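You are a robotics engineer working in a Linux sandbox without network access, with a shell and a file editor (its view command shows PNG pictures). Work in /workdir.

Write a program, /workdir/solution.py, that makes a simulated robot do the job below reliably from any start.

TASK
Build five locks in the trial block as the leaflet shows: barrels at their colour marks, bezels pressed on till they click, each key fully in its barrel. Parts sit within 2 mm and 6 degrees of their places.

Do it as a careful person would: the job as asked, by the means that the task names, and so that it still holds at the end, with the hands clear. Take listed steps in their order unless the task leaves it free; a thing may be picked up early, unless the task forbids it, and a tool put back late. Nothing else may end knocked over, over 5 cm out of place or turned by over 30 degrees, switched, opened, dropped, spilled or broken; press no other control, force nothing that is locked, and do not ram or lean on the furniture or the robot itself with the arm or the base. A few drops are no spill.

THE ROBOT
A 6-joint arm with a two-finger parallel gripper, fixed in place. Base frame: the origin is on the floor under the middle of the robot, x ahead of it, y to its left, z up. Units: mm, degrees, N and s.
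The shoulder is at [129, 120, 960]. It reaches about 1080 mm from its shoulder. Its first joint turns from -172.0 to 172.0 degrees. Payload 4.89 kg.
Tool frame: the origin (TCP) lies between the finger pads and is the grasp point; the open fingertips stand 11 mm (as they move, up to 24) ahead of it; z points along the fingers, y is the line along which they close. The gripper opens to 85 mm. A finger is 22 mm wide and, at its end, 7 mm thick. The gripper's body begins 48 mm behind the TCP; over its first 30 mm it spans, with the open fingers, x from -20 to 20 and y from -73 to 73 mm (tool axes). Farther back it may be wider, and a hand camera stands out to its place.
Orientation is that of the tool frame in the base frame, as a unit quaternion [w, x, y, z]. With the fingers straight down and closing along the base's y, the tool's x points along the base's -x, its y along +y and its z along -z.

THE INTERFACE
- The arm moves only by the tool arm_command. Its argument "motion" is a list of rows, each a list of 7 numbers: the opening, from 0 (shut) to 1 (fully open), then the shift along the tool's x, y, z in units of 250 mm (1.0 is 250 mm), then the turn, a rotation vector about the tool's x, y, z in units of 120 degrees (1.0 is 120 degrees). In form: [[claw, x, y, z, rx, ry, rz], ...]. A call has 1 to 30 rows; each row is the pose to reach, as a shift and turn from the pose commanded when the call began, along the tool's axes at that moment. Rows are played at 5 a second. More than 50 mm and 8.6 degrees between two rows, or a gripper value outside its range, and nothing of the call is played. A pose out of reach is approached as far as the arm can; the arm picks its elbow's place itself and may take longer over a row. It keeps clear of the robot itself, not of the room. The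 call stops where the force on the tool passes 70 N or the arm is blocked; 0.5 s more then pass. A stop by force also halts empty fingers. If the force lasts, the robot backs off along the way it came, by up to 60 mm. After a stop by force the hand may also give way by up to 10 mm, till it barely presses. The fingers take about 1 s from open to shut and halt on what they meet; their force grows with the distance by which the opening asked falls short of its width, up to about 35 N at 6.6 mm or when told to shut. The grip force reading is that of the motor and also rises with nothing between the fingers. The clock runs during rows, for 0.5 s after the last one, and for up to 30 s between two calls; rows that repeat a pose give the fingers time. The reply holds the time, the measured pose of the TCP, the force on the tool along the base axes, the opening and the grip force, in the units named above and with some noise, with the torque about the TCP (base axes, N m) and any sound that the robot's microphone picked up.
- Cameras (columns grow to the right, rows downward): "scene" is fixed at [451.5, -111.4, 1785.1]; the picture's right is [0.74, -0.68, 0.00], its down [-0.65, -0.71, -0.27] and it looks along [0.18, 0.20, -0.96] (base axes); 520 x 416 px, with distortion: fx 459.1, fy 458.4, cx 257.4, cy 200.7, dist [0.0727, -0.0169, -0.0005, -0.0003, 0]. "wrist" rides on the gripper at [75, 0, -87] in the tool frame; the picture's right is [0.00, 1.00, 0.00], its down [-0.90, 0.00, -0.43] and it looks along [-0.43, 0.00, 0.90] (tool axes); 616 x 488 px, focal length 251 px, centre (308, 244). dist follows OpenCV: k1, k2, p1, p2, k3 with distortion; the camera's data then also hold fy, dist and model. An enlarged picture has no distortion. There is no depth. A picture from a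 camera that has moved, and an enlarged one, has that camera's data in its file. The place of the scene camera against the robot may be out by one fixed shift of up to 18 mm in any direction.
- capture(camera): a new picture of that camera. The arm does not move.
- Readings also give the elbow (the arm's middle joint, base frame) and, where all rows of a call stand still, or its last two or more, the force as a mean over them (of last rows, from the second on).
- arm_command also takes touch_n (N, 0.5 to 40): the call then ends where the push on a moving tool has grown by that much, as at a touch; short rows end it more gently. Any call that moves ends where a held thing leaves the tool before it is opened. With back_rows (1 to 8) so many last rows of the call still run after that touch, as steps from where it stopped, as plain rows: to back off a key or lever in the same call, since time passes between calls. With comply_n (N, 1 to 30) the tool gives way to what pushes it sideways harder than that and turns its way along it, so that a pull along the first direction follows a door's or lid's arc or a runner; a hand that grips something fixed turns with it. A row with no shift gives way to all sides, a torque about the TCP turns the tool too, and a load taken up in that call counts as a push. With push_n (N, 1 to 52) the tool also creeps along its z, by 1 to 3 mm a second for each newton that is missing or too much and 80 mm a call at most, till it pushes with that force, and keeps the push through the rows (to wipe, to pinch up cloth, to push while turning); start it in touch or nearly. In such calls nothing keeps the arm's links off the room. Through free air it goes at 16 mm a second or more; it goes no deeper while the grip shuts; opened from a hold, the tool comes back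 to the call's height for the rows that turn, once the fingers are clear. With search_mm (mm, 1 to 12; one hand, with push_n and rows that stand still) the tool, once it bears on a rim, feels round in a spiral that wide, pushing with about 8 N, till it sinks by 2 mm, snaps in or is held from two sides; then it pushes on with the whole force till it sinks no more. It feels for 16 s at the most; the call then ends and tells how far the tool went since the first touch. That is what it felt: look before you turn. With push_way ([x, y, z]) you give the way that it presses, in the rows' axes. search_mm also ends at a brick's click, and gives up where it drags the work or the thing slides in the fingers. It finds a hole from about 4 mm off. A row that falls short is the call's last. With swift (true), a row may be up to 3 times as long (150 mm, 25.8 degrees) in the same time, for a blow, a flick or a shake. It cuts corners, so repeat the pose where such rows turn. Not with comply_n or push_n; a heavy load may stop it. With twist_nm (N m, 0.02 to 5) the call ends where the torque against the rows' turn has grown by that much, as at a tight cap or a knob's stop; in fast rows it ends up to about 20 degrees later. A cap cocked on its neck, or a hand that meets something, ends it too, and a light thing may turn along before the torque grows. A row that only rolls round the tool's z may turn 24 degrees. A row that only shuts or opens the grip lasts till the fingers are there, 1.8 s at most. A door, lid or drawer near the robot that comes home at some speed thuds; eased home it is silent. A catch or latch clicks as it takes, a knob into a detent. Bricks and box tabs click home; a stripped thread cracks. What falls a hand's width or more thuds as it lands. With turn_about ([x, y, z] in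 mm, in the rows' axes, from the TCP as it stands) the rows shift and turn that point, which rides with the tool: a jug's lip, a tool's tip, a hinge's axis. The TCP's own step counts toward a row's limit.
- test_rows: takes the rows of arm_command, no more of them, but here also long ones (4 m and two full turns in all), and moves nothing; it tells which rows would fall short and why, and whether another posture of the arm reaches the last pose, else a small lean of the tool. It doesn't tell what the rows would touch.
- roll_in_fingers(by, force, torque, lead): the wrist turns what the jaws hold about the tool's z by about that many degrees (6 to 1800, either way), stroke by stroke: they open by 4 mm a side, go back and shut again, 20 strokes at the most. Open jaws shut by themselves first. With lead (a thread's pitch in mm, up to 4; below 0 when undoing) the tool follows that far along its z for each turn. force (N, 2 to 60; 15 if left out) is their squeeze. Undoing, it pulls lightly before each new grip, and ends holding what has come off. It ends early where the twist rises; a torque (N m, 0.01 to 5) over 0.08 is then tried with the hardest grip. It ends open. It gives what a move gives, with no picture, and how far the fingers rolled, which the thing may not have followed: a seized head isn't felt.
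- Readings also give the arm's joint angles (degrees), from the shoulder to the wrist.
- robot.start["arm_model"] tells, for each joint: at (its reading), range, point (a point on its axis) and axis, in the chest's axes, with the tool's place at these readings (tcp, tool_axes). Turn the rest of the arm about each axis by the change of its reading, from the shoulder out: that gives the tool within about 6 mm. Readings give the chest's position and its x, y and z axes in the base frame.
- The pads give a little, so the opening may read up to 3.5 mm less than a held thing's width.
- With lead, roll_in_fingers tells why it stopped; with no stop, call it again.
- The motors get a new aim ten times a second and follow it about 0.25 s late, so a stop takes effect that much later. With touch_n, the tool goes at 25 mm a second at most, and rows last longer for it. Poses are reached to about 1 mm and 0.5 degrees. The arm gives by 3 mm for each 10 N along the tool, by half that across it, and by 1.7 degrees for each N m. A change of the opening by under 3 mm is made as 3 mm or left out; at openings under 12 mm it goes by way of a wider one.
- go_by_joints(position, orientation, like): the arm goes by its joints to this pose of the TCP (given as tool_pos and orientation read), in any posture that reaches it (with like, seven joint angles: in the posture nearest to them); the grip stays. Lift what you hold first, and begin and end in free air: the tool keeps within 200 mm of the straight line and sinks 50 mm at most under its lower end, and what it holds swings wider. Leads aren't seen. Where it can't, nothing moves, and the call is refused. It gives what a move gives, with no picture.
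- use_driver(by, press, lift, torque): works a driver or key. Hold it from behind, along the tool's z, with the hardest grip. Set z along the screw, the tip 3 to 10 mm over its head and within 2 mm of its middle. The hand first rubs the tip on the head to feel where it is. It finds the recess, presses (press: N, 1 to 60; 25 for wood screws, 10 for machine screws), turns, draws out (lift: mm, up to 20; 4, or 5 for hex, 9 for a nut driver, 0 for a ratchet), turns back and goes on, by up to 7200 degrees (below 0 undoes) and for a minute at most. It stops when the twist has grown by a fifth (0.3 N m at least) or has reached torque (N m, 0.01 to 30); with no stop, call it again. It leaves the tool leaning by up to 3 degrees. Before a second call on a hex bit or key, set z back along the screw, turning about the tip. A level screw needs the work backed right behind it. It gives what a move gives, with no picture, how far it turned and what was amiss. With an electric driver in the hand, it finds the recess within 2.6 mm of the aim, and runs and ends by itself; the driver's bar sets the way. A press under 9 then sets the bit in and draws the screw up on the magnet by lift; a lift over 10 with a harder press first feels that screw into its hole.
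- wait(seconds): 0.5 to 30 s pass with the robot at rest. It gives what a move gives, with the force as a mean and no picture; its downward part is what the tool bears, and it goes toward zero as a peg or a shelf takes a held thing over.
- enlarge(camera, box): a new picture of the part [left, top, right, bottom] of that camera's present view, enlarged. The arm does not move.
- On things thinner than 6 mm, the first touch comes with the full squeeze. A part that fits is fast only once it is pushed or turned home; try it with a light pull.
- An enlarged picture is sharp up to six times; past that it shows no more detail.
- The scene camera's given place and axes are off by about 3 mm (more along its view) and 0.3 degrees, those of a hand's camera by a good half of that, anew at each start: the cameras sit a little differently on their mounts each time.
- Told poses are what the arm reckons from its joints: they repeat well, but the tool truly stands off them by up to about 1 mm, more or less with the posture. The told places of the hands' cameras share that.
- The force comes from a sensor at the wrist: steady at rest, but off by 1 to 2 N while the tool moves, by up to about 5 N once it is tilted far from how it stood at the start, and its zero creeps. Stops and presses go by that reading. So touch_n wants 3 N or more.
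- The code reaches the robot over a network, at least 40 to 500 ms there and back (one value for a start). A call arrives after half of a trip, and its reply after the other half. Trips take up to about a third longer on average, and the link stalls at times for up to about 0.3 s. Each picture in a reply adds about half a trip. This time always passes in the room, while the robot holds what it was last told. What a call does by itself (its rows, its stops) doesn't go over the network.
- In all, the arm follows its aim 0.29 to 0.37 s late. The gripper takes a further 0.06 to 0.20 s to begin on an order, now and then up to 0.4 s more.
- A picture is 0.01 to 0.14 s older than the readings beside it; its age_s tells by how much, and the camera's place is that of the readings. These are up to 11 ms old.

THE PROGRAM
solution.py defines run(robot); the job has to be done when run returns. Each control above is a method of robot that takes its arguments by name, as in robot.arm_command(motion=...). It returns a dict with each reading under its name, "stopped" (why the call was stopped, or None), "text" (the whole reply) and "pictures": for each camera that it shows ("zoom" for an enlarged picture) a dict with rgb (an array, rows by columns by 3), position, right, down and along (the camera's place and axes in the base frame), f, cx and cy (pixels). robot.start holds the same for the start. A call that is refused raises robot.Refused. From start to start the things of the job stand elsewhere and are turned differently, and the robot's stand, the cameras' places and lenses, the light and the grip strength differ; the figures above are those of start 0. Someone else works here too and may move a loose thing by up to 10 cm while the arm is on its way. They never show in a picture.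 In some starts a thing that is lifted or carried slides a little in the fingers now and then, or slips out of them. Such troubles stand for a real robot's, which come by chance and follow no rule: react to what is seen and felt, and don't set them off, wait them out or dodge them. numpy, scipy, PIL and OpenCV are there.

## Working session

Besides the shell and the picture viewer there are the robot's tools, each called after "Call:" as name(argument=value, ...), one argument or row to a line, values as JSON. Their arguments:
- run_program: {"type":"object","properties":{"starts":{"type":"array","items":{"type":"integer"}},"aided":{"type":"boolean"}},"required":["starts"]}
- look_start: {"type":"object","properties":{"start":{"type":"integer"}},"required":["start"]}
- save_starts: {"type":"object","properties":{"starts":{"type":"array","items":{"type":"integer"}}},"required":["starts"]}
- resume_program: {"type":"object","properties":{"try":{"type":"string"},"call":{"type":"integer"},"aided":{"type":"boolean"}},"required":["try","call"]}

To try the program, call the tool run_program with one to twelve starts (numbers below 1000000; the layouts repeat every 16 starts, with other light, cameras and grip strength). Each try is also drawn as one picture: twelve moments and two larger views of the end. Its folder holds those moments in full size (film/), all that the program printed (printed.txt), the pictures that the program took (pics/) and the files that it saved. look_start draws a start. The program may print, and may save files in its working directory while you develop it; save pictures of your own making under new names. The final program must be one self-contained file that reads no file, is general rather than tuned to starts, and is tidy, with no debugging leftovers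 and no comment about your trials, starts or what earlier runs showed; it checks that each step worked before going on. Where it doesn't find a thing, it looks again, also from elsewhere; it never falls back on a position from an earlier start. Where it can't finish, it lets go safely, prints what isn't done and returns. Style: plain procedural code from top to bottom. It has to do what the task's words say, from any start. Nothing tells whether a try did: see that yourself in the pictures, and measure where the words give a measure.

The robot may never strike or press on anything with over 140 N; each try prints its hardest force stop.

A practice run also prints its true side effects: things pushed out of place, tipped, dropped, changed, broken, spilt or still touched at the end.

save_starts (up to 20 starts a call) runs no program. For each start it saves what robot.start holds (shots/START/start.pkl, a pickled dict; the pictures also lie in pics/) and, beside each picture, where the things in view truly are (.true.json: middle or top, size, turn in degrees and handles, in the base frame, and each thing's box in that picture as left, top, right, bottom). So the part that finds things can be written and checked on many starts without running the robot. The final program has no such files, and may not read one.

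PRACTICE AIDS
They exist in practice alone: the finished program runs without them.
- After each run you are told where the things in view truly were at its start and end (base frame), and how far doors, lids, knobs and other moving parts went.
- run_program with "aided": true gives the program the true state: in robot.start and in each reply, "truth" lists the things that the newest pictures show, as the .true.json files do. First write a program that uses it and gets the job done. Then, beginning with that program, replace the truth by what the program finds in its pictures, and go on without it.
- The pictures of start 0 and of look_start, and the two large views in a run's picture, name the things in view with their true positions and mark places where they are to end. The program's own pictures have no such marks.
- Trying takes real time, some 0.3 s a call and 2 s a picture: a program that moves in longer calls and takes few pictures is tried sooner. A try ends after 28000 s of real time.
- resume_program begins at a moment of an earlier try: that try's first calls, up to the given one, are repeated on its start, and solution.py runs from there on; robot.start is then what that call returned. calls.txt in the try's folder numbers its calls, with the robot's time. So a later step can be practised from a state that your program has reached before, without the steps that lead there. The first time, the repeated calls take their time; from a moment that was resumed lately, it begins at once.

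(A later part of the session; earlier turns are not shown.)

```bash
cd /workdir && cat src/a_head.py src/b_shapes.py src/c_fit.py
```

```text
"""Builds five locks in the trial block: housings, barrels, bezels, then keys.

Things are found by fitting the edges of their known shapes to pictures of the
wrist camera. Poses are 4 x 4 matrices in the base frame, in mm and degrees. A
part's frame has its origin in the middle of its top, z up and x along its
grooves, slot or blade.
"""
import functools
import itertools

import cv2
import numpy as np
from scipy import ndimage
from scipy.spatial.transform import Rotation

X, Y, Z = np.eye(3)
HUES = {"red": 0.0, "yellow": 50.0, "green": 132.0, "blue": 223.0}
COLOURS = (*HUES, "white")

CAMERA_AT = np.array([75.0, 0.0, -87.4])
CAMERA_AXES = np.array([[0, 1, 0], [-0.90358, 0, -0.42842], [-0.42842, 0, 0.90358]])
SIGHT = np.array([-0.08, 0.0, 1.0])    # a line of sight that passes the fingers, in the tool frame
FULL_OPENING = 85.0
ARM_LENGTH, WRIST_ASIDE, WRIST_LINK, WRIST_TO_TCP = 817.0, 133.0, 100.0, 242.0

PITCH = 56.0            # from socket to socket
MARK_AHEAD = 32.2       # from a socket to its colour mark
PLATE_TOP = 14.0        # heights over the table
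SOCKET_TOP = 34.0


class Trouble(Exception):
    """The job cannot go on."""


class Mishap(Exception):
    """An attempt went wrong; its arguments are the reason and the points to look at again."""


# ---------------------------------------------------------------- geometry

def unit(v):
    return v / np.maximum(np.linalg.norm(v, axis=-1, keepdims=True), 1e-9)


def frame(axes=np.eye(3), origin=(0, 0, 0)):
    pose = np.eye(4)
    pose[:3, :3], pose[:3, 3] = axes, origin
    return pose


def shift(v):
    return frame(origin=v)


def turn(v):
    return frame(Rotation.from_rotvec(np.asarray(v, float), degrees=True).as_matrix())


def inverse(pose):
    return frame(pose[:3, :3].T, -pose[:3, 3] @ pose[:3, :3])


def apply(pose, points):
    return np.asarray(points, float) @ pose[:3, :3].T + pose[:3, 3]


def turn_of(pose):
    return Rotation.from_matrix(pose[:3, :3]).as_rotvec(degrees=True)


def angle(a, b):
    return np.degrees(np.arccos(np.clip(unit(a) @ unit(b), -1, 1)))


def heading(v):
    return np.degrees(np.arctan2(v[1], v[0]))


def wrapped(degrees, period=360.0):
    return (degrees + period / 2) % period - period / 2


def lattice(*ticks):
    return np.stack(np.meshgrid(*ticks, indexing="ij"), -1).reshape(-1, len(ticks))


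def span(reach, step):
    return np.arange(-np.round(reach / step), np.round(reach / step) + 1) * step


def hand_down(origin, yaw=0.0):
    """The tool with its fingers down; at yaw 0 the camera is on the robot's side."""
    return shift(origin) @ turn(yaw * Z) @ turn(180 * Y)


def fingertip(opening):
    """How far the fingertips stand ahead of the TCP."""
    return np.sqrt(57.15 ** 2 - (opening / 2 - 5) ** 2) - 32.9


# ---------------------------------------------------------------- shapes
# An edge sample is a row: point, tangent, the normals of the two faces that
# meet there, and whether they meet in a crease. A solid is a tube (inner and
# outer radius, bottom, top) or a box (middle, half sizes).

def edge_rows(points, tangents, first, second, crease):
    columns = np.broadcast_arrays(points, tangents, first, second)
    return np.column_stack([*columns, np.full(len(points), float(crease))])


def line(a, b, first=Z, second=Z, crease=True, step=1.0):
    a, b = np.asarray(a, float), np.asarray(b, float)
    count = max(1, int(np.linalg.norm(b - a) / step))
    points = a + np.outer((np.arange(count) + 0.5) / count, b - a)
    return edge_rows(points, unit(b - a), first, second, crease)


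def outline(corners, z, normal=Z):
    ends = [(*c, z) for c in corners]
    return np.vstack([line(a, b, normal, normal) for a, b in zip(ends, ends[1:] + ends[:1])])


def turned(profile, creases):
    """Edges of a body of revolution; its profile (r, z) runs out over the top and down."""
    profile = np.array(profile, float)
    normals = unit(np.diff(profile, axis=0)[:, ::-1] * [-1, 1])
    rows = []
    for i, (r, z) in enumerate(profile[1:-1], 1):
        a = np.linspace(0, 2 * np.pi, int(2 * np.pi * r), endpoint=False)
        out = np.column_stack([np.cos(a), np.sin(a), 0 * a])
        faces = [n[0] * out + n[1] * Z for n in normals[i - 1:i + 1]]
        rows.append(edge_rows(r * out + z * Z, np.cross(Z, out), *faces, i in creases))
    for (r, top), (r_next, foot), normal in zip(profile, profile[1:], normals):
        if r == r_next and normal[0] > 0 and top - foot > 2:
            for a in np.arange(0, 360, 10):
                out, left, right = (turn((a + d) * Z)[:3, 0] for d in (0, -5, 5))
                rows.append(line(r * out + top * Z, r * out + foot * Z, left, right, False))
    return np.vstack(rows)


def slab(corners, half, rounding=0.0, step=1.0):
    """Edges of a plate with an outline (x, z), clockwise, that reaches from y = -half to half."""
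    corners = np.insert(np.array(corners, float), 1, 0, axis=1)
    ahead = np.roll(corners, -1, axis=0)
    normals = unit(np.cross(ahead - corners, Y))
    rows = []
    for a, b, normal, before in zip(corners, ahead, normals, np.roll(normals, 1, axis=0)):
        for side in (Y, -Y):
            inset = half * side - 0.25 * rounding * (side + normal)
            rows.append(line(a + inset, b + inset, normal, side, step=step))
        flat = (half - rounding) * Y
        rows.append(line(a - flat, a + flat, before, normal, not rounding, step))
    return np.vstack(rows)


def box(x0, x1, y0, y1, z0, z1):
    low, high = np.array([x0, y0, z0], float), np.array([x1, y1, z1], float)
    return (low + high) / 2, np.abs(high - low) / 2


def shape(edges, tubes=(), boxes=(), name="", **facts):
    edges = np.vstack(edges)
    points = edges[:, :3]
    points = points[np.argsort(-np.linalg.norm(points - (points.min(0) + points.max(0)) / 2, axis=1))]
    hull = points[np.unique(np.round(points / 4.5), axis=0, return_index=True)[1]]
    return dict(name=name, edges=edges, hull=hull, tubes=list(tubes), boxes=list(boxes), **facts)


def distance(form, pose, points):
    """Signed distance of points from the solids of a shape."""
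    local = (points - pose[:3, 3]) @ pose[:3, :3]
    least = np.full(local.shape[:-1], np.inf)
    r = np.hypot(local[..., 0], local[..., 1])
    gaps = [np.abs(local - middle) - half for middle, half in form["boxes"]]
    gaps += [np.stack([np.maximum(r - outer, inner - r if inner else -np.inf),
                       np.maximum(local[..., 2] - top, foot - local[..., 2])], -1)
             for inner, outer, foot, top in form["tubes"]]
    for gap in gaps:
        outside = np.sqrt((np.maximum(gap, 0) ** 2).sum(-1))
        least = np.minimum(least, outside + np.minimum(gap.max(-1), 0))
    return least


def mirrored(half):
    """A whole outline from its half with x > 0."""
    return list(half) + [(-x, v) for x, v in reversed(half)]


def fingers(opening):
    """The sides of the fingers that face the wrist camera, in the tool frame."""
    tip, rows, boxes = fingertip(opening), [], []
    for side in (1, -1):
        pad, strip, back, link = side * (opening / 2 + np.array([0, 1.6, 6.6, 12.5]))
        near, far = tip - 38.05, tip - 4.25
        rows += [line((11, y, near), (11, y, far), X, X) for y in (strip, back)]
        rows += [line((11, strip, z), (11, back, z), X, X, step=0.4) for z in (near, far)]
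        boxes += [box(-11.5, 11.5, pad - 0.8 * side, back, -60, tip - 3),
                  box(-13, 9, back, link + 3 * side, -60, tip - 8)]
    return shape(rows, boxes=boxes)


@functools.lru_cache(maxsize=None)
def hand_points(opening):
    """Points on the outside of the fingers, the gripper's body and its camera, in the tool frame."""
    tip, pad = fingertip(opening), opening / 2
    levels = [(tip - k, 11, pad + 6.6) for k in (0, 3, 6)]
    levels += [(tip - k, 11, pad + 13) for k in range(9, 36, 4)]
    levels += [(tip - 38, 14, pad + 20), (tip - 45, 14, pad + 31), (tip - 54, 20, pad + 36)]
    levels += [(z, 20, 64 + opening / 9) for z in (-42, -52, -65, -78)]
    points = []
    for z, x, y in levels:
        half = lattice(np.linspace(-x, x, 7), np.linspace(pad if z > -45 else 5, y, 4), [z])
        points += [half, half * (1, -1, 1)]
    points += [ring(45, z, count=16)[:, :3] for z in range(-80, -200, -20)]
    points.append(CAMERA_AT + lattice(span(20, 10), span(20, 10), (-30, -15, 0, 14)))
    points.append(lattice((-85, -70, -55), span(20, 10), (-135, -110, -90, -72)))
    return np.vstack(points)


def ring(r, z, normal=None, middle=(0, 0), count=12):
    """Samples on a circle, facing along `normal`, else outward."""
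    a = np.linspace(0, 2 * np.pi, count, endpoint=False)
    out = np.column_stack([np.cos(a), np.sin(a), 0 * a])
    facing = out if normal is None else normal
    return edge_rows(r * out + (*middle, z), np.cross(Z, out), facing, facing, True)


def rectangle(x0, x1, y0, y1, z):
    return outline([(x0, y0), (x1, y0), (x1, y1), (x0, y1)], z)[::3]


def stepped(steps, holes=(), trim=()):
    """A fixture of boxes (x0, x1, half length, top) with rows of five holes (x, radius, top)."""
    holes = [(x, y, r, top) for x, r, top in holes for y in span(100, 50)]
    rows = [rectangle(x0, x1, -y, y, top) for x0, x1, y, top in steps]
    rows += [ring(r, top, Z, (x, y), 16) for x, y, r, top in holes]
    return shape([*rows, *trim], boxes=[box(x0, x1, -y, y, 0, top) for x0, x1, y, top in steps], holes=holes)


BORE_ARC = [(6.4 * np.cos(a), 6.4 * np.sin(a)) for a in np.radians(np.linspace(35, 90, 7))]
BORE_HALF = mirrored([(8.2, 3.65), *BORE_ARC[:-1]])
BORE = BORE_HALF + [(-x, -y) for x, y in BORE_HALF]
SLOT = [(3.85, 1.25), (-3.85, 1.25), (-3.85, -1.25), (3.85, -1.25)]
KEY_HEAD = mirrored([(8.6, 0), (10.7, -0.8), (11.6, -3), (12.5, -17.6), (8.5, -23)])
KEY_BLADE = mirrored([(5.1, -23), (5.1, -27), (3.5, -27), (3.5, -34), (2.4, -41.5),
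                      (3.5, -45), (2.4, -52.6), (0.2, -56.3)])
KEY_EYE = mirrored([(4.1, -2.4), (4.1, -5.6)])

MARKS = [rectangle(-42.5, -22, y - 17, y + 17, PLATE_TOP) for y in span(2 * PITCH, PITCH)]
BOLTS = [ring(4.5, PLATE_TOP + 2, Z, middle) for middle in lattice((-36, 12), (-152, 152))]
PLATE = stepped([(-48.5, 24.5, 164.5, PLATE_TOP)], trim=MARKS + BOLTS)
TRAY_FLOOR = (-60, 60, 125, 8)
HOLED_TRAY = stepped([TRAY_FLOOR, (18, 52, 120, 19), (-47, -23, 120, 22)],
                     holes=[(35, 10.25, 19), (-35, 6.5, 22)])
KEY_TRAY = stepped([TRAY_FLOOR, (23, 47, 120, 31)])
KEY_ROW = (35.0, 64.4)   # x and height of the keys' tops in their tray
LEAFLET = shape([line((0, -225, z), (0, 225, z), step=20) for z in span(160, 20) + 160],
                boxes=[box(0, 150, -225, 225, 0, 320)])
LEAFLET_LEAN = turn(24 * Y)

SOCKET = shape(
    [turned([(0, -13.5), (5.7, -13.5), (9.93, -13.5), (9.93, -1.5), (11.33, 0), (14, 0),
             (15, -1), (15, -20), (0, -20)], creases=(1, 3, 4, 5, 6))],
    tubes=[(9.93, 15, -20, -1), (11.33, 14, -2, 0)], name="socket")
HOUSING = shape(
    [turned([(0, 0), (10.7, 0), (11.45, -0.6), (11.45, -2.1), (9.55, -2.1), (9.55, -23.2),
             (8.8, -24), (0, -24)], creases=(1, 2, 3, 6)),
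     outline(BORE, 0), outline(BORE, -24, -Z)],
    tubes=[(0, 11.4, -2, -0.6), (0, 9.5, -23.6, 0)], name="housing", length=24.0, radius=11.5,
    skin=np.vstack([ring(9.6, 0, Z, count=24), ring(9.5, -12), ring(8.3, -24, -Z)]))
BARREL_BODY = turned([(0, 0), (6.9, 0), (7.2, -0.6), (7.2, -3.9), (6.2, -3.9), (6.2, -28.2), (5.4, -29),
                      (4, -29), (4, -30.6), (3.5, -30.6), (3.5, -33), (0, -33)], creases=(1, 3, 4))
BARREL = shape(   # the bare metal mirrors the table, so the coloured cap and its slot count thrice
    [BARREL_BODY, *[BARREL_BODY[BARREL_BODY[:, 2] > -4.1]] * 2, *[outline(SLOT, 0)] * 3],
    tubes=[(0, 7.1, -3.9, -0.2), (0, 6.2, -28.6, 0), (0, 3.5, -33, 0)], name="barrel", length=33.0,
    radius=7.5, skin=np.vstack([ring(4.8, 0, Z, count=24), ring(7.2, -2.2, count=24)]))
BEZEL = shape(
    [turned([(5.93, -1.4), (5.93, 0), (10.5, -0.1), (12.6, -0.9), (13.8, -3), (13.8, -8.6), (13.5, -9.2),
             (13.1, -9.9), (12.6, -9.9), (11.75, -9), (11.75, -5.9), (7.8, -5.9), (7.8, -1.4), (5.93, -1.4),
             (5.93, 0)], creases=(1, 3, 6, 8, 9, 10, 11))],
    tubes=[(12.7, 13.7, -9, -3), (11.9, 13, -8.9, -3), (7.9, 12.5, -5.8, -1), (6, 10, -1.3, -0.1)],
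    name="bezel", length=9.9, radius=13.8,
    skin=np.vstack([ring(8.5, 0, Z, count=24), ring(13.8, -5), ring(10, -5.9, -Z)]))
KEY = shape(
    [slab(KEY_HEAD, 3, rounding=1.0), slab(KEY_BLADE, 1)]
    + [line((a[0], y, a[1]), (b[0], y, b[1]), y / 3 * Y, y / 3 * Y)
       for a, b in zip(KEY_EYE, KEY_EYE[1:] + KEY_EYE[:1]) for y in (3, -3)],
    boxes=[box(-11.4, 11.4, -2.8, 2.8, -19, -0.8), box(-8.5, 8.5, -2.8, 2.8, -22.8, -0.2),
           box(-2.4, 2.4, -1, 1, -53, -22)], name="key", length=56.4, radius=12.5,
    skin=np.vstack([line((-8, 0, 0), (8, 0, 0))]
                   + [line((-8, y, -12), (8, y, -12), y / 3 * Y, y / 3 * Y) for y in (3, -3)]
                   + [line((x, 0, -6), (x, 0, -16), x / 12 * X, x / 12 * X) for x in (12, -12)]))
PARTS = (HOUSING, BARREL, BEZEL, KEY)


def grip(hold, width, sinks, tilts=span(70, 5), lengthwise=False):
    """Where a part may be gripped.

    hold: how far under its top. width: what lies between the pads. sinks: how far the fingertips
    may reach past the hold. tilts: of the tool about the line along which it closes. lengthwise:
    with one pad on each end of the part.
    """
    return dict(hold=hold, width=width, sinks=sinks, tilts=tilts, lengthwise=lengthwise)


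def end_grip(form, sinks):
    return grip(form["length"] / 2, form["length"], sinks, span(180, 5), lengthwise=True)


# seat: the height of a part's top over the socket's when it is home. travel: how far it goes in.
# proud: how far short of home it stays till it is pressed. guided: how far short it may be let
# go. flats: the turns about its axis at which it lies squarely between the pads. The first grip
# takes a part home, the others serve to lay it aside.
FROM_BELOW = np.r_[-180:-84:5, 85:180:5]
HOUSING.update(seat=9.1, travel=15.0, proud=0.0, guided=10.0, flats=np.arange(22.5, 360, 45),
               grips=[grip(1.2, 22.9, (5.5, 3.5)), grip(17, 19.1, (4, 1), FROM_BELOW),
                      end_grip(HOUSING, (7, 4))])
BARREL.update(seat=13.0, travel=29.0, proud=0.0, guided=17.0, flats=np.arange(11.25, 360, 22.5),
              grips=[grip(2.3, 14.5, (5, 3.5, 2.7, 2)), grip(18, 12.4, (4, 1), FROM_BELOW),
                     end_grip(BARREL, (4.5, 2.5))])
BEZEL.update(seat=14.9, travel=6.2, proud=1.3, guided=1.6, flats=np.arange(0, 360, 15),
             grips=[grip(5.3, 27.6, (2.2, 1), span(180, 5)), grip(7.3, 27.6, (2.2, 1), FROM_BELOW)])
KEY.update(seat=40.1, travel=29.4, proud=0.0, guided=22.0, flats=(90, 270),
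           grips=[grip(11, 24.0, (7, 4, 1.8, 0.3), span(120, 5))])

# ---------------------------------------------------------------- pictures and edge fitting

def view_of(picture, position=None):
    """A picture with its camera's data."""
    u, _, vt = np.linalg.svd([picture["right"], picture["down"], picture["along"]])
    rgb = np.asarray(picture["rgb"], np.uint8)
    return dict(rgb=rgb, axes=u @ vt, f=float(picture["f"]), fields={}, hiders=[],
                at=np.array(picture["position"] if position is None else position, float),
                centre=np.array([picture["cx"], picture["cy"]]) - 0.5)


def project(view, points):
    local = (points - view["at"]) @ view["axes"].T
    return view["f"] * local[..., :2] / np.maximum(local[..., 2:], 1) + view["centre"]


def on_level(view, pixels, z):
    """Where the rays of some pixels meet the height z."""
    flat = (np.asarray(pixels) - view["centre"]) / view["f"]
    rays = flat @ view["axes"][:2] + view["axes"][2]
    return view["at"] + rays * (z - view["at"][2]) / np.minimum(rays[..., 2:], -1e-3)


def in_picture(view, pixels, margin=3):
    return ((pixels > margin) & (pixels < np.array(view["rgb"].shape[1::-1]) - 1 - margin)).all(-1)


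def mm_per_pixel(view, point):
    return max((point - view["at"]) @ view["axes"][2], 1) / view["f"]


def sample(image, pixels):
    """Values of an image at a table of pixels."""
    values = cv2.remap(image, pixels.astype(np.float32), None, cv2.INTER_LINEAR)
    return values.reshape(*pixels.shape[:2], -1)


def toned(view):
    """The picture, smoothed, on a scale on which dark and light edges weigh alike."""
    if "toned" not in view["fields"]:
        tones = 16 * np.sqrt(view["rgb"].astype(np.float32) + 8)
        view["fields"]["toned"] = cv2.GaussianBlur(tones, (0, 0), 0.8)
    return view["fields"]["toned"]


def edge_field(view, shrink, blur):
    """Edge directions as doubled angles, of length 1 on a clear edge."""
    if (shrink, blur) not in view["fields"]:
        small = cv2.resize(toned(view), None, fx=1 / shrink, fy=1 / shrink, interpolation=cv2.INTER_AREA)
        gx, gy = (cv2.Sobel(small, -1, *d) / 8 for d in ((1, 0), (0, 1)))
        xx, yy, xy = (gx * gx).sum(2), (gy * gy).sum(2), (gx * gy).sum(2)
        field = np.dstack([xx - yy, 2 * xy]) / (xx + yy + 14)[..., None]
        view["fields"][shrink, blur] = cv2.GaussianBlur(field, (0, 0), blur) if blur else field
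    return view["fields"][shrink, blur]


SIGHT_STEPS = np.array([0.7, 1.3, 2, 3, 4.5, 6, 8, 10, 13, 16, 20, 25, 31, 38, 46, 55])


def seen_edges(view, form, pose, others=(), most=None):
    """Points and tangents, in the shape's frame, of the edges that this view shows."""
    rows = form["edges"]
    sight = apply(inverse(pose), view["at"]) - rows[:, :3]
    first, second = (sight * rows[:, 6:9]).sum(1) > 0, (sight * rows[:, 9:12]).sum(1) > 0
    rows = rows[(first != second) | (first & (rows[:, 12] > 0))]
    if most:
        rows = rows[np.linspace(0, len(rows) - 1, min(len(rows), most)).astype(int)]
    points = apply(pose, rows[:, :3])
    rays = points[:, None] + SIGHT_STEPS[:, None] * unit(view["at"] - points)[:, None]
    clear = np.ones(len(rows), bool)
    for other, place in [(form, pose), *others, *view["hiders"]]:
        if other is form or distance(other, place, pose[:3, 3]) < 70:
            clear &= (distance(other, place, rays) > -0.15).all(1)
    return rows[clear, :3], rows[clear, 3:6]


def scan(view, form, pose, offsets, grain, blur=0.0, others=(), most=None):
    """How well the edges match with the shape shifted by each offset, and which share is in view.

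    Edges along the chief direction and across it count apart, so a straight line scores little.
    """
    points, tangents = seen_edges(view, form, pose, others, most)
    if len(points) < 8:
        return np.zeros(len(offsets)), np.zeros(len(offsets))
    points = apply(pose, points)
    shrink = max(1, int(round(grain / mm_per_pixel(view, pose[:3, 3]))))
    way = unit(project(view, points + 0.05 * tangents @ pose[:3, :3].T) - project(view, points))
    wanted = np.column_stack([way[:, 1] ** 2 - way[:, 0] ** 2, -2 * way[:, 0] * way[:, 1]])
    lens = np.vstack([view["f"] * view["axes"][:2] + np.outer(view["centre"] + 0.5, view["axes"][2]),
                      shrink * view["axes"][2]])
    here = ((points - view["at"]) @ lens.T).astype(np.float32)
    moved = (offsets @ lens.T).astype(np.float32)
    depth = moved[:, 2:] + here[:, 2]
    u, v = ((moved[:, k:k + 1] + here[:, k]) / depth - 0.5 for k in (0, 1))
    field = edge_field(view, shrink, blur)
    inside = ((u > 0) & (v > 0) & (u < field.shape[1] - 1) & (v < field.shape[0] - 1)).mean(1)
    found = cv2.remap(field, u, v, cv2.INTER_LINEAR).reshape(len(offsets), -1)
    chief = wanted @ wanted.sum(0) > 0
    halves = [(wanted * half[:, None]).ravel() / max(half.sum(), 4) for half in (chief, ~chief)]
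    scores = found @ np.float32(halves).T
    return 0.8 * scores.min(1) + 0.2 * scores.max(1), inside


def match(views, form, pose, offsets=np.zeros((1, 3)), grain=0.25, least=0.6, **options):
    """The mean edge match over the views; where under `least` views show the shape it fades."""
    total = np.zeros((2, len(offsets)))
    for view, first in itertools.product(views, range(0, len(offsets), 8000)):
        total[:, first:first + 8000] += scan(view, form, pose, offsets[first:first + 8000], grain, **options)
    return total[0] / np.maximum(total[1], least)


def nearest_edges(view, pixels, normals, reach):
    """For each pixel the offset along its normal to the best edge within reach, and its weight."""
    steps = span(reach + 1.5, 0.5 if reach < 6 else 1.0)
    across = normals[:, ::-1] * [1, -1]
    lines = pixels[:, None] + steps[:, None] * normals[:, None]
    tones = sum(sample(toned(view), lines + k * across[:, None]) for k in (-1.5, 0, 1.5)) / 3
    slope = np.linalg.norm(tones[:, 4:] - tones[:, :-4], axis=2) / (steps[4] - steps[0])
    before, middle, after = slope[:, :-2], slope[:, 1:-1], slope[:, 2:]
    steps = steps[3:-3]
    merit = ((middle >= before) & (middle > after)) * middle / (middle + 8) * np.exp(-(steps / reach) ** 2)
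    best = np.arange(len(pixels)), merit.argmax(1)
    a, b, c = before[best], middle[best], after[best]
    fine = np.clip(0.5 * (a - c) / np.minimum(a - 2 * b + c, -1e-6), -0.5, 0.5)
    weight = (merit[best] > 0) * in_picture(view, pixels, reach + 2) * b ** 2 / (b ** 2 + 16)
    return steps[best[1]] + fine * (steps[1] - steps[0]), weight


FREE = (20, 20, 20, 30, 30, 30)
UPRIGHT = (20, 20, 20, 0.01, 0.01, 30)
SHIFT_ONLY = (20, 20, 20, 0.01, 0.01, 0.01)


def fit(views, form, pose, reaches, leeway=FREE, others=(), expected=None):
    """Moves a pose till the shape's edges lie on the pictures' edges.

    reaches: how far (mm) edges are looked for in each round. leeway: how far the pose may
    stray from the expected one, along and about the base axes (or as a 6 x 6 stiffness).
    """
    expected = pose if expected is None else expected
    prior = np.asarray(leeway, float) if np.ndim(leeway) == 2 else np.diag(1 / np.square(leeway))
    for reach in reaches:
        slopes, gaps, weights, widths = [np.zeros((0, 6))], [[]], [[]], [[]]
        for view in views:
            points, tangents = seen_edges(view, form, pose, others)
            if len(points) < 8:
                continue
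            points = apply(pose, points)
            pixels = project(view, points)
            way = project(view, points + 0.05 * tangents @ pose[:3, :3].T) - pixels
            normals = unit(way)[:, ::-1] * [1, -1]
            pixel_reach = max(1.6, reach / mm_per_pixel(view, pose[:3, 3]))
            gap, weight = nearest_edges(view, pixels, normals, pixel_reach)
            slope = np.column_stack([((project(view, points + 0.01 * d) - pixels) * normals).sum(1) / 0.01
                                     for d in (X, Y, Z)])
            slopes.append(np.hstack([slope, np.radians(np.cross(points - pose[:3, 3], slope))]))
            gaps.append(gap)
            weights.append(weight / (1 + (pixel_reach / 2.5) ** 2 + (0.3 / mm_per_pixel(view, pose[:3, 3])) ** 2))
            widths.append(np.full(len(gap), pixel_reach / 2.5))
        slopes, gaps, weights, widths = (np.concatenate(a) for a in (slopes, gaps, weights, widths))
        strayed = np.r_[pose[:3, 3] - expected[:3, 3], turn_of(pose @ inverse(expected))]
        step = np.zeros(6)
        for _ in range(4):
            w = weights / (1 + ((gaps - slopes @ step) / widths) ** 2) / 3
            step = np.linalg.solve(slopes.T @ (slopes * w[:, None]) + prior,
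                                   slopes.T @ (w * gaps) - prior @ strayed)
        pose = frame(turn(step[3:])[:3, :3] @ pose[:3, :3], pose[:3, 3] + step[:3])
    return pose
```

Call:
run_program(
  starts=[73,78,80,83,74,77],
)

```text
start 73: the program ran to its end; ended at 894 s after 519 calls; force stops 0; side effects: none; picture: runs/028_start73/film.png
truly, at the start (base frame, mm): lock housing middle [909.0, 139.0, 752.0], turned 59.0 degrees; red barrel middle [765.0, -9.0, 764.0], turned 11.0 degrees; lock housing middle [772.0, 114.0, 760.0], turned -38.0 degrees; yellow barrel middle [660.0, 149.0, 756.0], turned 159.0 degrees; lock housing middle [799.0, -94.0, 752.0], turned 31.0 degrees; green barrel middle [678.0, -84.0, 747.0], turned -38.0 degrees; lock housing middle [974.0, 226.0, 752.0], turned -111.0 degrees; blue barrel middle [675.0, 20.0, 756.0], turned -47.0 degrees; lock housing middle [850.0, -21.0, 752.0], turned -169.0 degrees; white barrel middle [675.0, 67.0, 756.0], turned -13.0 degrees; chrome bezel middle [719.0, -129.0, 749.0], turned -102.0 degrees; red trial key middle [824.0, -251.0, 776.0], turned -88.0 degrees; chrome bezel middle [786.0, -223.0, 753.0], turned -65.0 degrees; yellow trial key middle [827.0, -351.0, 776.0], turned -88.0 degrees; chrome bezel middle [680.0, -291.0, 745.0], turned -156.0 degrees; green trial key middle [822.0, -201.0, 776.0], turned -88.0 degrees
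truly, at the end (base frame, mm): red barrel middle [915.0, 2.0, 771.0], turned 89.0 degrees; yellow barrel middle [915.0, -54.0, 771.0], turned 90.0 degrees; lock housing middle [915.0, -222.0, 771.0], turned 90.0 degrees; green barrel middle [915.0, -110.0, 771.0], turned -91.0 degrees; blue barrel middle [915.0, -166.0, 771.0], turned -91.0 degrees; chrome bezel middle [915.0, 2.0, 784.0], turned -73.0 degrees; red trial key middle [915.0, 2.0, 786.0], turned -90.0 degrees; chrome bezel middle [915.0, -222.0, 784.0], turned -68.0 degrees; yellow trial key middle [915.0, -54.0, 786.0], turned -90.0 degrees; chrome bezel middle [915.0, -110.0, 784.0], turned -157.0 degrees; green trial key middle [915.0, -110.0, 786.0], turned -90.0 degrees; chrome bezel middle [915.0, -166.0, 784.0], turned -119.0 degrees; blue trial key middle [915.0, -166.0, 786.0], turned -90.0 degrees; chrome bezel middle [915.0, -54.0, 784.0], turned -87.0 degrees; white trial key middle [915.0, -222.0, 786.0], turned -90.0 degrees; leaflet middle [1165.0, -163.0, 873.0], turned -91.0 degrees
All five locks are built.
real 1352 s

start 78: the program ran to its end; ended at 843 s after 504 calls; force stops 0; side effects: none; picture: runs/028_start78/film.png
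truly, at the start (base frame, mm): lock housing middle [787.0, 198.0, 752.0], turned -79.0 degrees; red barrel middle [780.0, -147.0, 756.0], turned 167.0 degrees; lock housing middle [803.0, -200.0, 752.0], turned -42.0 degrees; yellow barrel middle [675.0, 92.0, 756.0], turned -120.0 degrees; lock housing middle [666.0, -16.0, 752.0], turned 65.0 degrees; green barrel middle [724.0, -124.0, 756.0], turned 47.0 degrees; lock housing middle [758.0, -205.0, 752.0], turned -180.0 degrees; blue barrel middle [758.0, 19.0, 764.0], turned 52.0 degrees; lock housing middle [888.0, 45.0, 752.0], turned 62.0 degrees; white barrel middle [675.0, 28.0, 756.0], turned 171.0 degrees; chrome bezel middle [708.0, -175.0, 745.0], turned -80.0 degrees; red trial key middle [828.0, -378.0, 776.0], turned -80.0 degrees; chrome bezel middle [752.0, -316.0, 753.0], turned -9.0 degrees; yellow trial key middle [845.0, -477.0, 776.0], turned -80.0 degrees; chrome bezel middle [759.0, -389.0, 753.0], turned -80.0 degrees; green trial key middle [820.0, -329.0, 776.0], turned -80.0 degrees
truly, at the end (base frame, mm): red barrel middle [915.0, -48.0, 771.0], turned 90.0 degrees; lock housing middle [915.0, -272.0, 771.0], turned -90.0 degrees; yellow barrel middle [915.0, -105.0, 771.0], turned -90.0 degrees; green barrel middle [915.0, -160.0, 771.0], turned -91.0 degrees; blue barrel middle [915.0, -216.0, 771.0], turned 90.0 degrees; chrome bezel middle [915.0, -160.0, 784.0], turned -80.0 degrees; red trial key middle [915.0, -48.0, 786.0], turned -90.0 degrees; chrome bezel middle [915.0, -272.0, 784.0], turned -22.0 degrees; yellow trial key middle [915.0, -105.0, 786.0], turned -90.0 degrees; chrome bezel middle [915.0, -217.0, 784.0], turned -86.0 degrees; green trial key middle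 [915.0, -160.0, 786.0], turned -90.0 degrees; chrome bezel middle [915.0, -104.0, 784.0], turned -90.0 degrees; blue trial key middle [915.0, -217.0, 786.0], turned -90.0 degrees; chrome bezel middle [915.0, -49.0, 784.0], turned 22.0 degrees; white trial key middle [915.0, -272.0, 786.0], turned -90.0 degrees; leaflet middle [1066.0, -167.0, 873.0], turned -91.0 degrees
All five locks are built.
real 1316 s

start 80: the program ran to its end; ended at 1288 s after 709 calls; force stops 0; side effects: none; picture: runs/028_start80/film.png
truly, at the start (base frame, mm): lock housing middle [723.0, -56.0, 750.0], turned -171.0 degrees; red barrel middle [579.0, 40.0, 756.0], turned 59.0 degrees; lock housing middle [753.0, 167.0, 752.0], turned 24.0 degrees; yellow barrel middle [694.0, 264.0, 756.0], turned 95.0 degrees; lock housing middle [551.0, 124.0, 752.0], turned -27.0 degrees; green barrel middle [668.0, -79.0, 756.0], turned 12.0 degrees; lock housing middle [709.0, -85.0, 752.0], turned 75.0 degrees; blue barrel middle [654.0, 108.0, 764.0], turned -16.0 degrees; lock housing middle [599.0, 248.0, 752.0], turned 122.0 degrees; white barrel middle [583.0, 125.0, 747.0], turned 85.0 degrees; chrome bezel middle [605.0, -57.0, 745.0], turned -122.0 degrees; red trial key middle [731.0, -262.0, 776.0], turned -80.0 degrees; chrome bezel middle [660.0, -198.0, 753.0], turned -44.0 degrees; yellow trial key middle [749.0, -360.0, 776.0], turned -80.0 degrees; chrome bezel middle [591.0, -237.0, 745.0], turned 153.0 degrees; green trial key middle [723.0, -213.0, 776.0], turned -80.0 degrees
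truly, at the end (base frame, mm): red barrel middle [815.0, 52.0, 771.0], turned 90.0 degrees; yellow barrel middle [815.0, -4.0, 771.0], turned 90.0 degrees; green barrel middle [815.0, -60.0, 771.0], turned 91.0 degrees; lock housing middle [815.0, -172.0, 771.0], turned 90.0 degrees; blue barrel middle [815.0, -116.0, 771.0], turned -90.0 degrees; white barrel middle [815.0, -172.0, 771.0], turned 90.0 degrees; chrome bezel middle [815.0, -60.0, 784.0], turned -120.0 degrees; red trial key middle [815.0, 52.0, 786.0], turned -90.0 degrees; chrome bezel middle [815.0, -172.0, 784.0], turned -39.0 degrees; yellow trial key middle [815.0, -4.0, 786.0], turned -90.0 degrees; chrome bezel middle [815.0, -116.0, 784.0], turned 158.0 degrees; green trial key middle [815.0, -61.0, 786.0], turned -90.0 degrees; chrome bezel middle [815.0, -4.0, 784.0], turned -78.0 degrees; blue trial key middle [815.0, -117.0, 786.0], turned -90.0 degrees; chrome bezel middle [815.0, 52.0, 784.0], turned -69.0 degrees; white trial key middle [815.0, -173.0, 786.0], turned -90.0 degrees
Trying again: the fingers did not close on the part
Trying again: a housing sits too askew in the fingers
Trying again: the fingers did not close on the part
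Trying again: the fingers met something on their way down
Trying again: the fingers met something on their way down
Trying again: the fingers met something on their way down
Trying again: the fingers met something on their way down
Trying again: the fingers met something on their way down
Trying again: the fingers met something on their way down
Trying again: the fingers met something on their way down
Trying again: the fingers met something on their way down
Trying again: the fingers met something on their way down
All five locks are built.
real 1929 s

start 83: the program ran to its end; ended at 1447 s after 933 calls; force stops 0; side effects: none; picture: runs/028_start83/film.png
truly, at the start (base frame, mm): lock housing middle [768.0, 44.0, 752.0], turned -122.0 degrees; red barrel middle [579.0, -44.0, 747.0], turned 98.0 degrees; lock housing middle [608.0, -163.0, 752.0], turned 112.0 degrees; yellow barrel middle [584.0, 141.0, 756.0], turned 80.0 degrees; lock housing middle [752.0, -152.0, 752.0], turned -71.0 degrees; green barrel middle [580.0, -115.0, 756.0], turned -114.0 degrees; lock housing middle [659.0, 83.0, 760.0], turned 140.0 degrees; blue barrel middle [585.0, 31.0, 756.0], turned -17.0 degrees; lock housing middle [677.0, -161.0, 752.0], turned 39.0 degrees; white barrel middle [579.0, 91.0, 756.0], turned -48.0 degrees; chrome bezel middle [635.0, -225.0, 753.0], turned -90.0 degrees; red trial key middle [705.0, -326.0, 776.0], turned -90.0 degrees; chrome bezel middle [582.0, -246.0, 745.0], turned -78.0 degrees; yellow trial key middle [705.0, -426.0, 776.0], turned -90.0 degrees; chrome bezel middle [602.0, -344.0, 750.0], turned -163.0 degrees; green trial key middle [705.0, -276.0, 776.0], turned -90.0 degrees
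truly, at the end (base frame, mm): lock housing middle [815.0, -160.0, 771.0], turned -86.0 degrees; red barrel middle [815.0, -48.0, 771.0], turned -80.0 degrees; lock housing middle [815.0, -48.0, 771.0], turned 91.0 degrees; yellow barrel middle [815.0, -104.0, 771.0], turned 91.0 degrees; green barrel middle [815.0, -160.0, 771.0], turned -97.0 degrees; white barrel middle [815.0, -272.0, 771.0], turned -90.0 degrees; chrome bezel middle [815.0, -272.0, 784.0], turned -89.0 degrees; red trial key middle [705.0, -326.0, 776.0], turned -90.0 degrees; chrome bezel middle [815.0, -216.0, 784.0], turned -75.0 degrees; yellow trial key middle [815.0, -104.0, 786.0], turned -90.0 degrees; chrome bezel middle [602.0, -344.0, 750.0], turned -163.0 degrees; green trial key middle [705.0, -276.0, 776.0], turned -90.0 degrees; chrome bezel middle [815.0, -104.0, 784.0], turned 126.0 degrees; blue trial key middle [815.0, -216.0, 786.0], turned -90.0 degrees; chrome bezel middle [647.0, -448.0, 753.0], turned 109.0 degrees; white trial key middle [815.0, -272.0, 786.0], turned -90.0 degrees
ain: the fingers met something on their way down
Trying again: the fingers met something on their way down
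Trying again: the fingers met something on their way down
Trying again: the fingers met something on their way down
Trying again: the fingers met something on their way down
Trying again: the fingers met something on their way down
Trying again: the fingers met something on their way down
Trying again: the fingers met something on their way down
Trying again: the fingers met something on their way down
Trying again: the fingers met something on their way down
Trying again: the fingers met something on their way down
Trying again: the fingers met something on their way down
Trying again: the fingers met something on their way down
Trying again: the fingers met something on their way down
Trying again: the fingers met something on their way down
Trying again: the fingers met something on their way down
Trying again: the fingers met something on their way down
Trying again: the fingers met something on their way down
Trying again: the fingers met something on their way down
Trying again: the fingers met something on their way down
Trying again: the fingers met something on their way down
Trying again: the fingers met something on their way down
Trying again: the fingers met something on their way down
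Trying again: the fingers met something on their way down
Trying again: the fingers met something on their way down
Trying again: the fingers met something on their way down
Trying again: the fingers met something on their way down
Trying again: the fingers met something on their way down
Trying again: the fingers met something on their way down
Trying again: the fingers met something on their way down
Trying again: the fingers met something on their way down
Trying again: the fingers met something on their way down
Trying again: the fingers met something on their way down
Trying again: the fingers met something on their way down
Trying again: the fingers met something on their way down
Trying again: the fingers met something on their way down
Trying again: the fingers met something on their way down
Trying again: the fingers met something on their way down
Trying again: the fingers met something on their way down
Trying again: the fingers met something on their way down
Trying again: the fingers met something on their way down
Trying again: the fingers met something on their way down
Not done: barrel 3, barrel 5, bezel 3, bezel 5, key 3, key 5
real 2065 s

start 74: the program ran to its end; ended at 948 s after 622 calls; force stops 0; side effects: none; picture: runs/028_start74/film.png
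truly, at the start (base frame, mm): lock housing middle [772.0, 303.0, 750.0], turned 168.0 degrees; red barrel middle [677.0, 63.0, 756.0], turned -126.0 degrees; lock housing middle [778.0, 148.0, 760.0], turned -121.0 degrees; yellow barrel middle [680.0, 295.0, 756.0], turned 153.0 degrees; lock housing middle [953.0, 217.0, 752.0], turned -125.0 degrees; green barrel middle [774.0, 48.0, 764.0], turned -137.0 degrees; lock housing middle [792.0, -7.0, 752.0], turned 173.0 degrees; blue barrel middle [674.0, 229.0, 756.0], turned 71.0 degrees; lock housing middle [736.0, 355.0, 752.0], turned 115.0 degrees; white barrel middle [716.0, 194.0, 764.0], turned 98.0 degrees; chrome bezel middle [703.0, -79.0, 750.0], turned -118.0 degrees; red trial key middle [805.0, -176.0, 776.0], turned -90.0 degrees; chrome bezel middle [673.0, -127.0, 745.0], turned -5.0 degrees; yellow trial key middle [805.0, -276.0, 776.0], turned -90.0 degrees; chrome bezel middle [673.0, -172.0, 745.0], turned 6.0 degrees; green trial key middle [805.0, -126.0, 776.0], turned -90.0 degrees
truly, at the end (base frame, mm): red barrel middle [915.0, 102.0, 771.0], turned -90.0 degrees; yellow barrel middle [915.0, 46.0, 771.0], turned 90.0 degrees; green barrel middle [915.0, -11.0, 771.0], turned -89.0 degrees; lock housing middle [915.0, -122.0, 771.0], turned 90.0 degrees; blue barrel middle [915.0, -66.0, 771.0], turned 90.0 degrees; white barrel middle [915.0, -122.0, 771.0], turned 89.0 degrees; chrome bezel middle [915.0, 46.0, 784.0], turned -116.0 degrees; red trial key middle [915.0, 102.0, 786.0], turned -90.0 degrees; chrome bezel middle [915.0, -122.0, 784.0], turned -3.0 degrees; yellow trial key middle [915.0, 46.0, 786.0], turned -90.0 degrees; chrome bezel middle [915.0, -66.0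, 784.0], turned 3.0 degrees; green trial key middle [915.0, -10.0, 786.0], turned -90.0 degrees; chrome bezel middle [915.0, 102.0, 784.0], turned -95.0 degrees; blue trial key middle [915.0, -66.0, 786.0], turned -90.0 degrees; chrome bezel middle [915.0, -11.0, 784.0], turned -92.0 degrees; white trial key middle [915.0, -123.0, 786.0], turned -90.0 degrees
Trying again: the fingers met something on their way down
Trying again: the fingers met something on their way down
Trying again: the fingers met something on their way down
Trying again: the fingers met something on their way down
Trying again: the fingers met something on their way down
Trying again: the fingers met something on their way down
Trying again: the fingers met something on their way down
Trying again: a bezel is no longer where it was
All five locks are built.
real 1484 s

start 77: the program ran to its end; ended at 875 s after 551 calls; force stops 0; side effects: none; picture: runs/028_start77/film.png
truly, at the start (base frame, mm): lock housing middle [917.0, 76.0, 752.0], turned 135.0 degrees; red barrel middle [666.0, -1.0, 756.0], turned -139.0 degrees; lock housing middle [674.0, 76.0, 752.0], turned -158.0 degrees; yellow barrel middle [753.0, 213.0, 756.0], turned -162.0 degrees; lock housing middle [824.0, -111.0, 750.0], turned -176.0 degrees; green barrel middle [780.0, -56.0, 764.0], turned -59.0 degrees; lock housing middle [855.0, 293.0, 752.0], turned -52.0 degrees; blue barrel middle [778.0, 59.0, 764.0], turned -80.0 degrees; lock housing middle [679.0, -84.0, 752.0], turned -108.0 degrees; white barrel middle [677.0, 134.0, 756.0], turned -49.0 degrees; chrome bezel middle [743.0, -129.0, 745.0], turned 35.0 degrees; red trial key middle [805.0, -276.0, 776.0], turned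 -90.0 degrees; chrome bezel middle [664.0, -258.0, 745.0], turned -54.0 degrees; yellow trial key middle [805.0, -376.0, 776.0], turned -90.0 degrees; chrome bezel middle [735.0, -275.0, 753.0], turned -90.0 degrees; green trial key middle [805.0, -226.0, 776.0], turned -90.0 degrees
truly, at the end (base frame, mm): red barrel middle [915.0, 2.0, 771.0], turned -92.0 degrees; yellow barrel middle [915.0, -54.0, 771.0], turned -90.0 degrees; green barrel middle [915.0, -110.0, 771.0], turned -91.0 degrees; blue barrel middle [915.0, -166.0, 771.0], turned -91.0 degrees; lock housing middle [915.0, -222.0, 771.0], turned -90.0 degrees; white barrel middle [915.0, -222.0, 771.0], turned -90.0 degrees; chrome bezel middle [915.0, -166.0, 784.0], turned 108.0 degrees; red trial key middle [915.0, 2.0, 786.0], turned -90.0 degrees; chrome bezel middle [915.0, -110.0, 784.0], turned -53.0 degrees; yellow trial key middle [915.0, -54.0, 786.0], turned -90.0 degrees; chrome bezel middle [915.0, -222.0, 784.0], turned -90.0 degrees; green trial key middle [915.0, -110.0, 786.0], turned -90.0 degrees; chrome bezel middle [915.0, 2.0, 784.0], turned 33.0 degrees; blue trial key middle [915.0, -166.0, 786.0], turned -90.0 degrees; chrome bezel middle [915.0, -54.0, 784.0], turned -5.0 degrees; white trial key middle [915.0, -223.0, 786.0], turned -90.0 degrees
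Trying again: the fingers did not close on the part
All five locks are built.
real 1352 s
```

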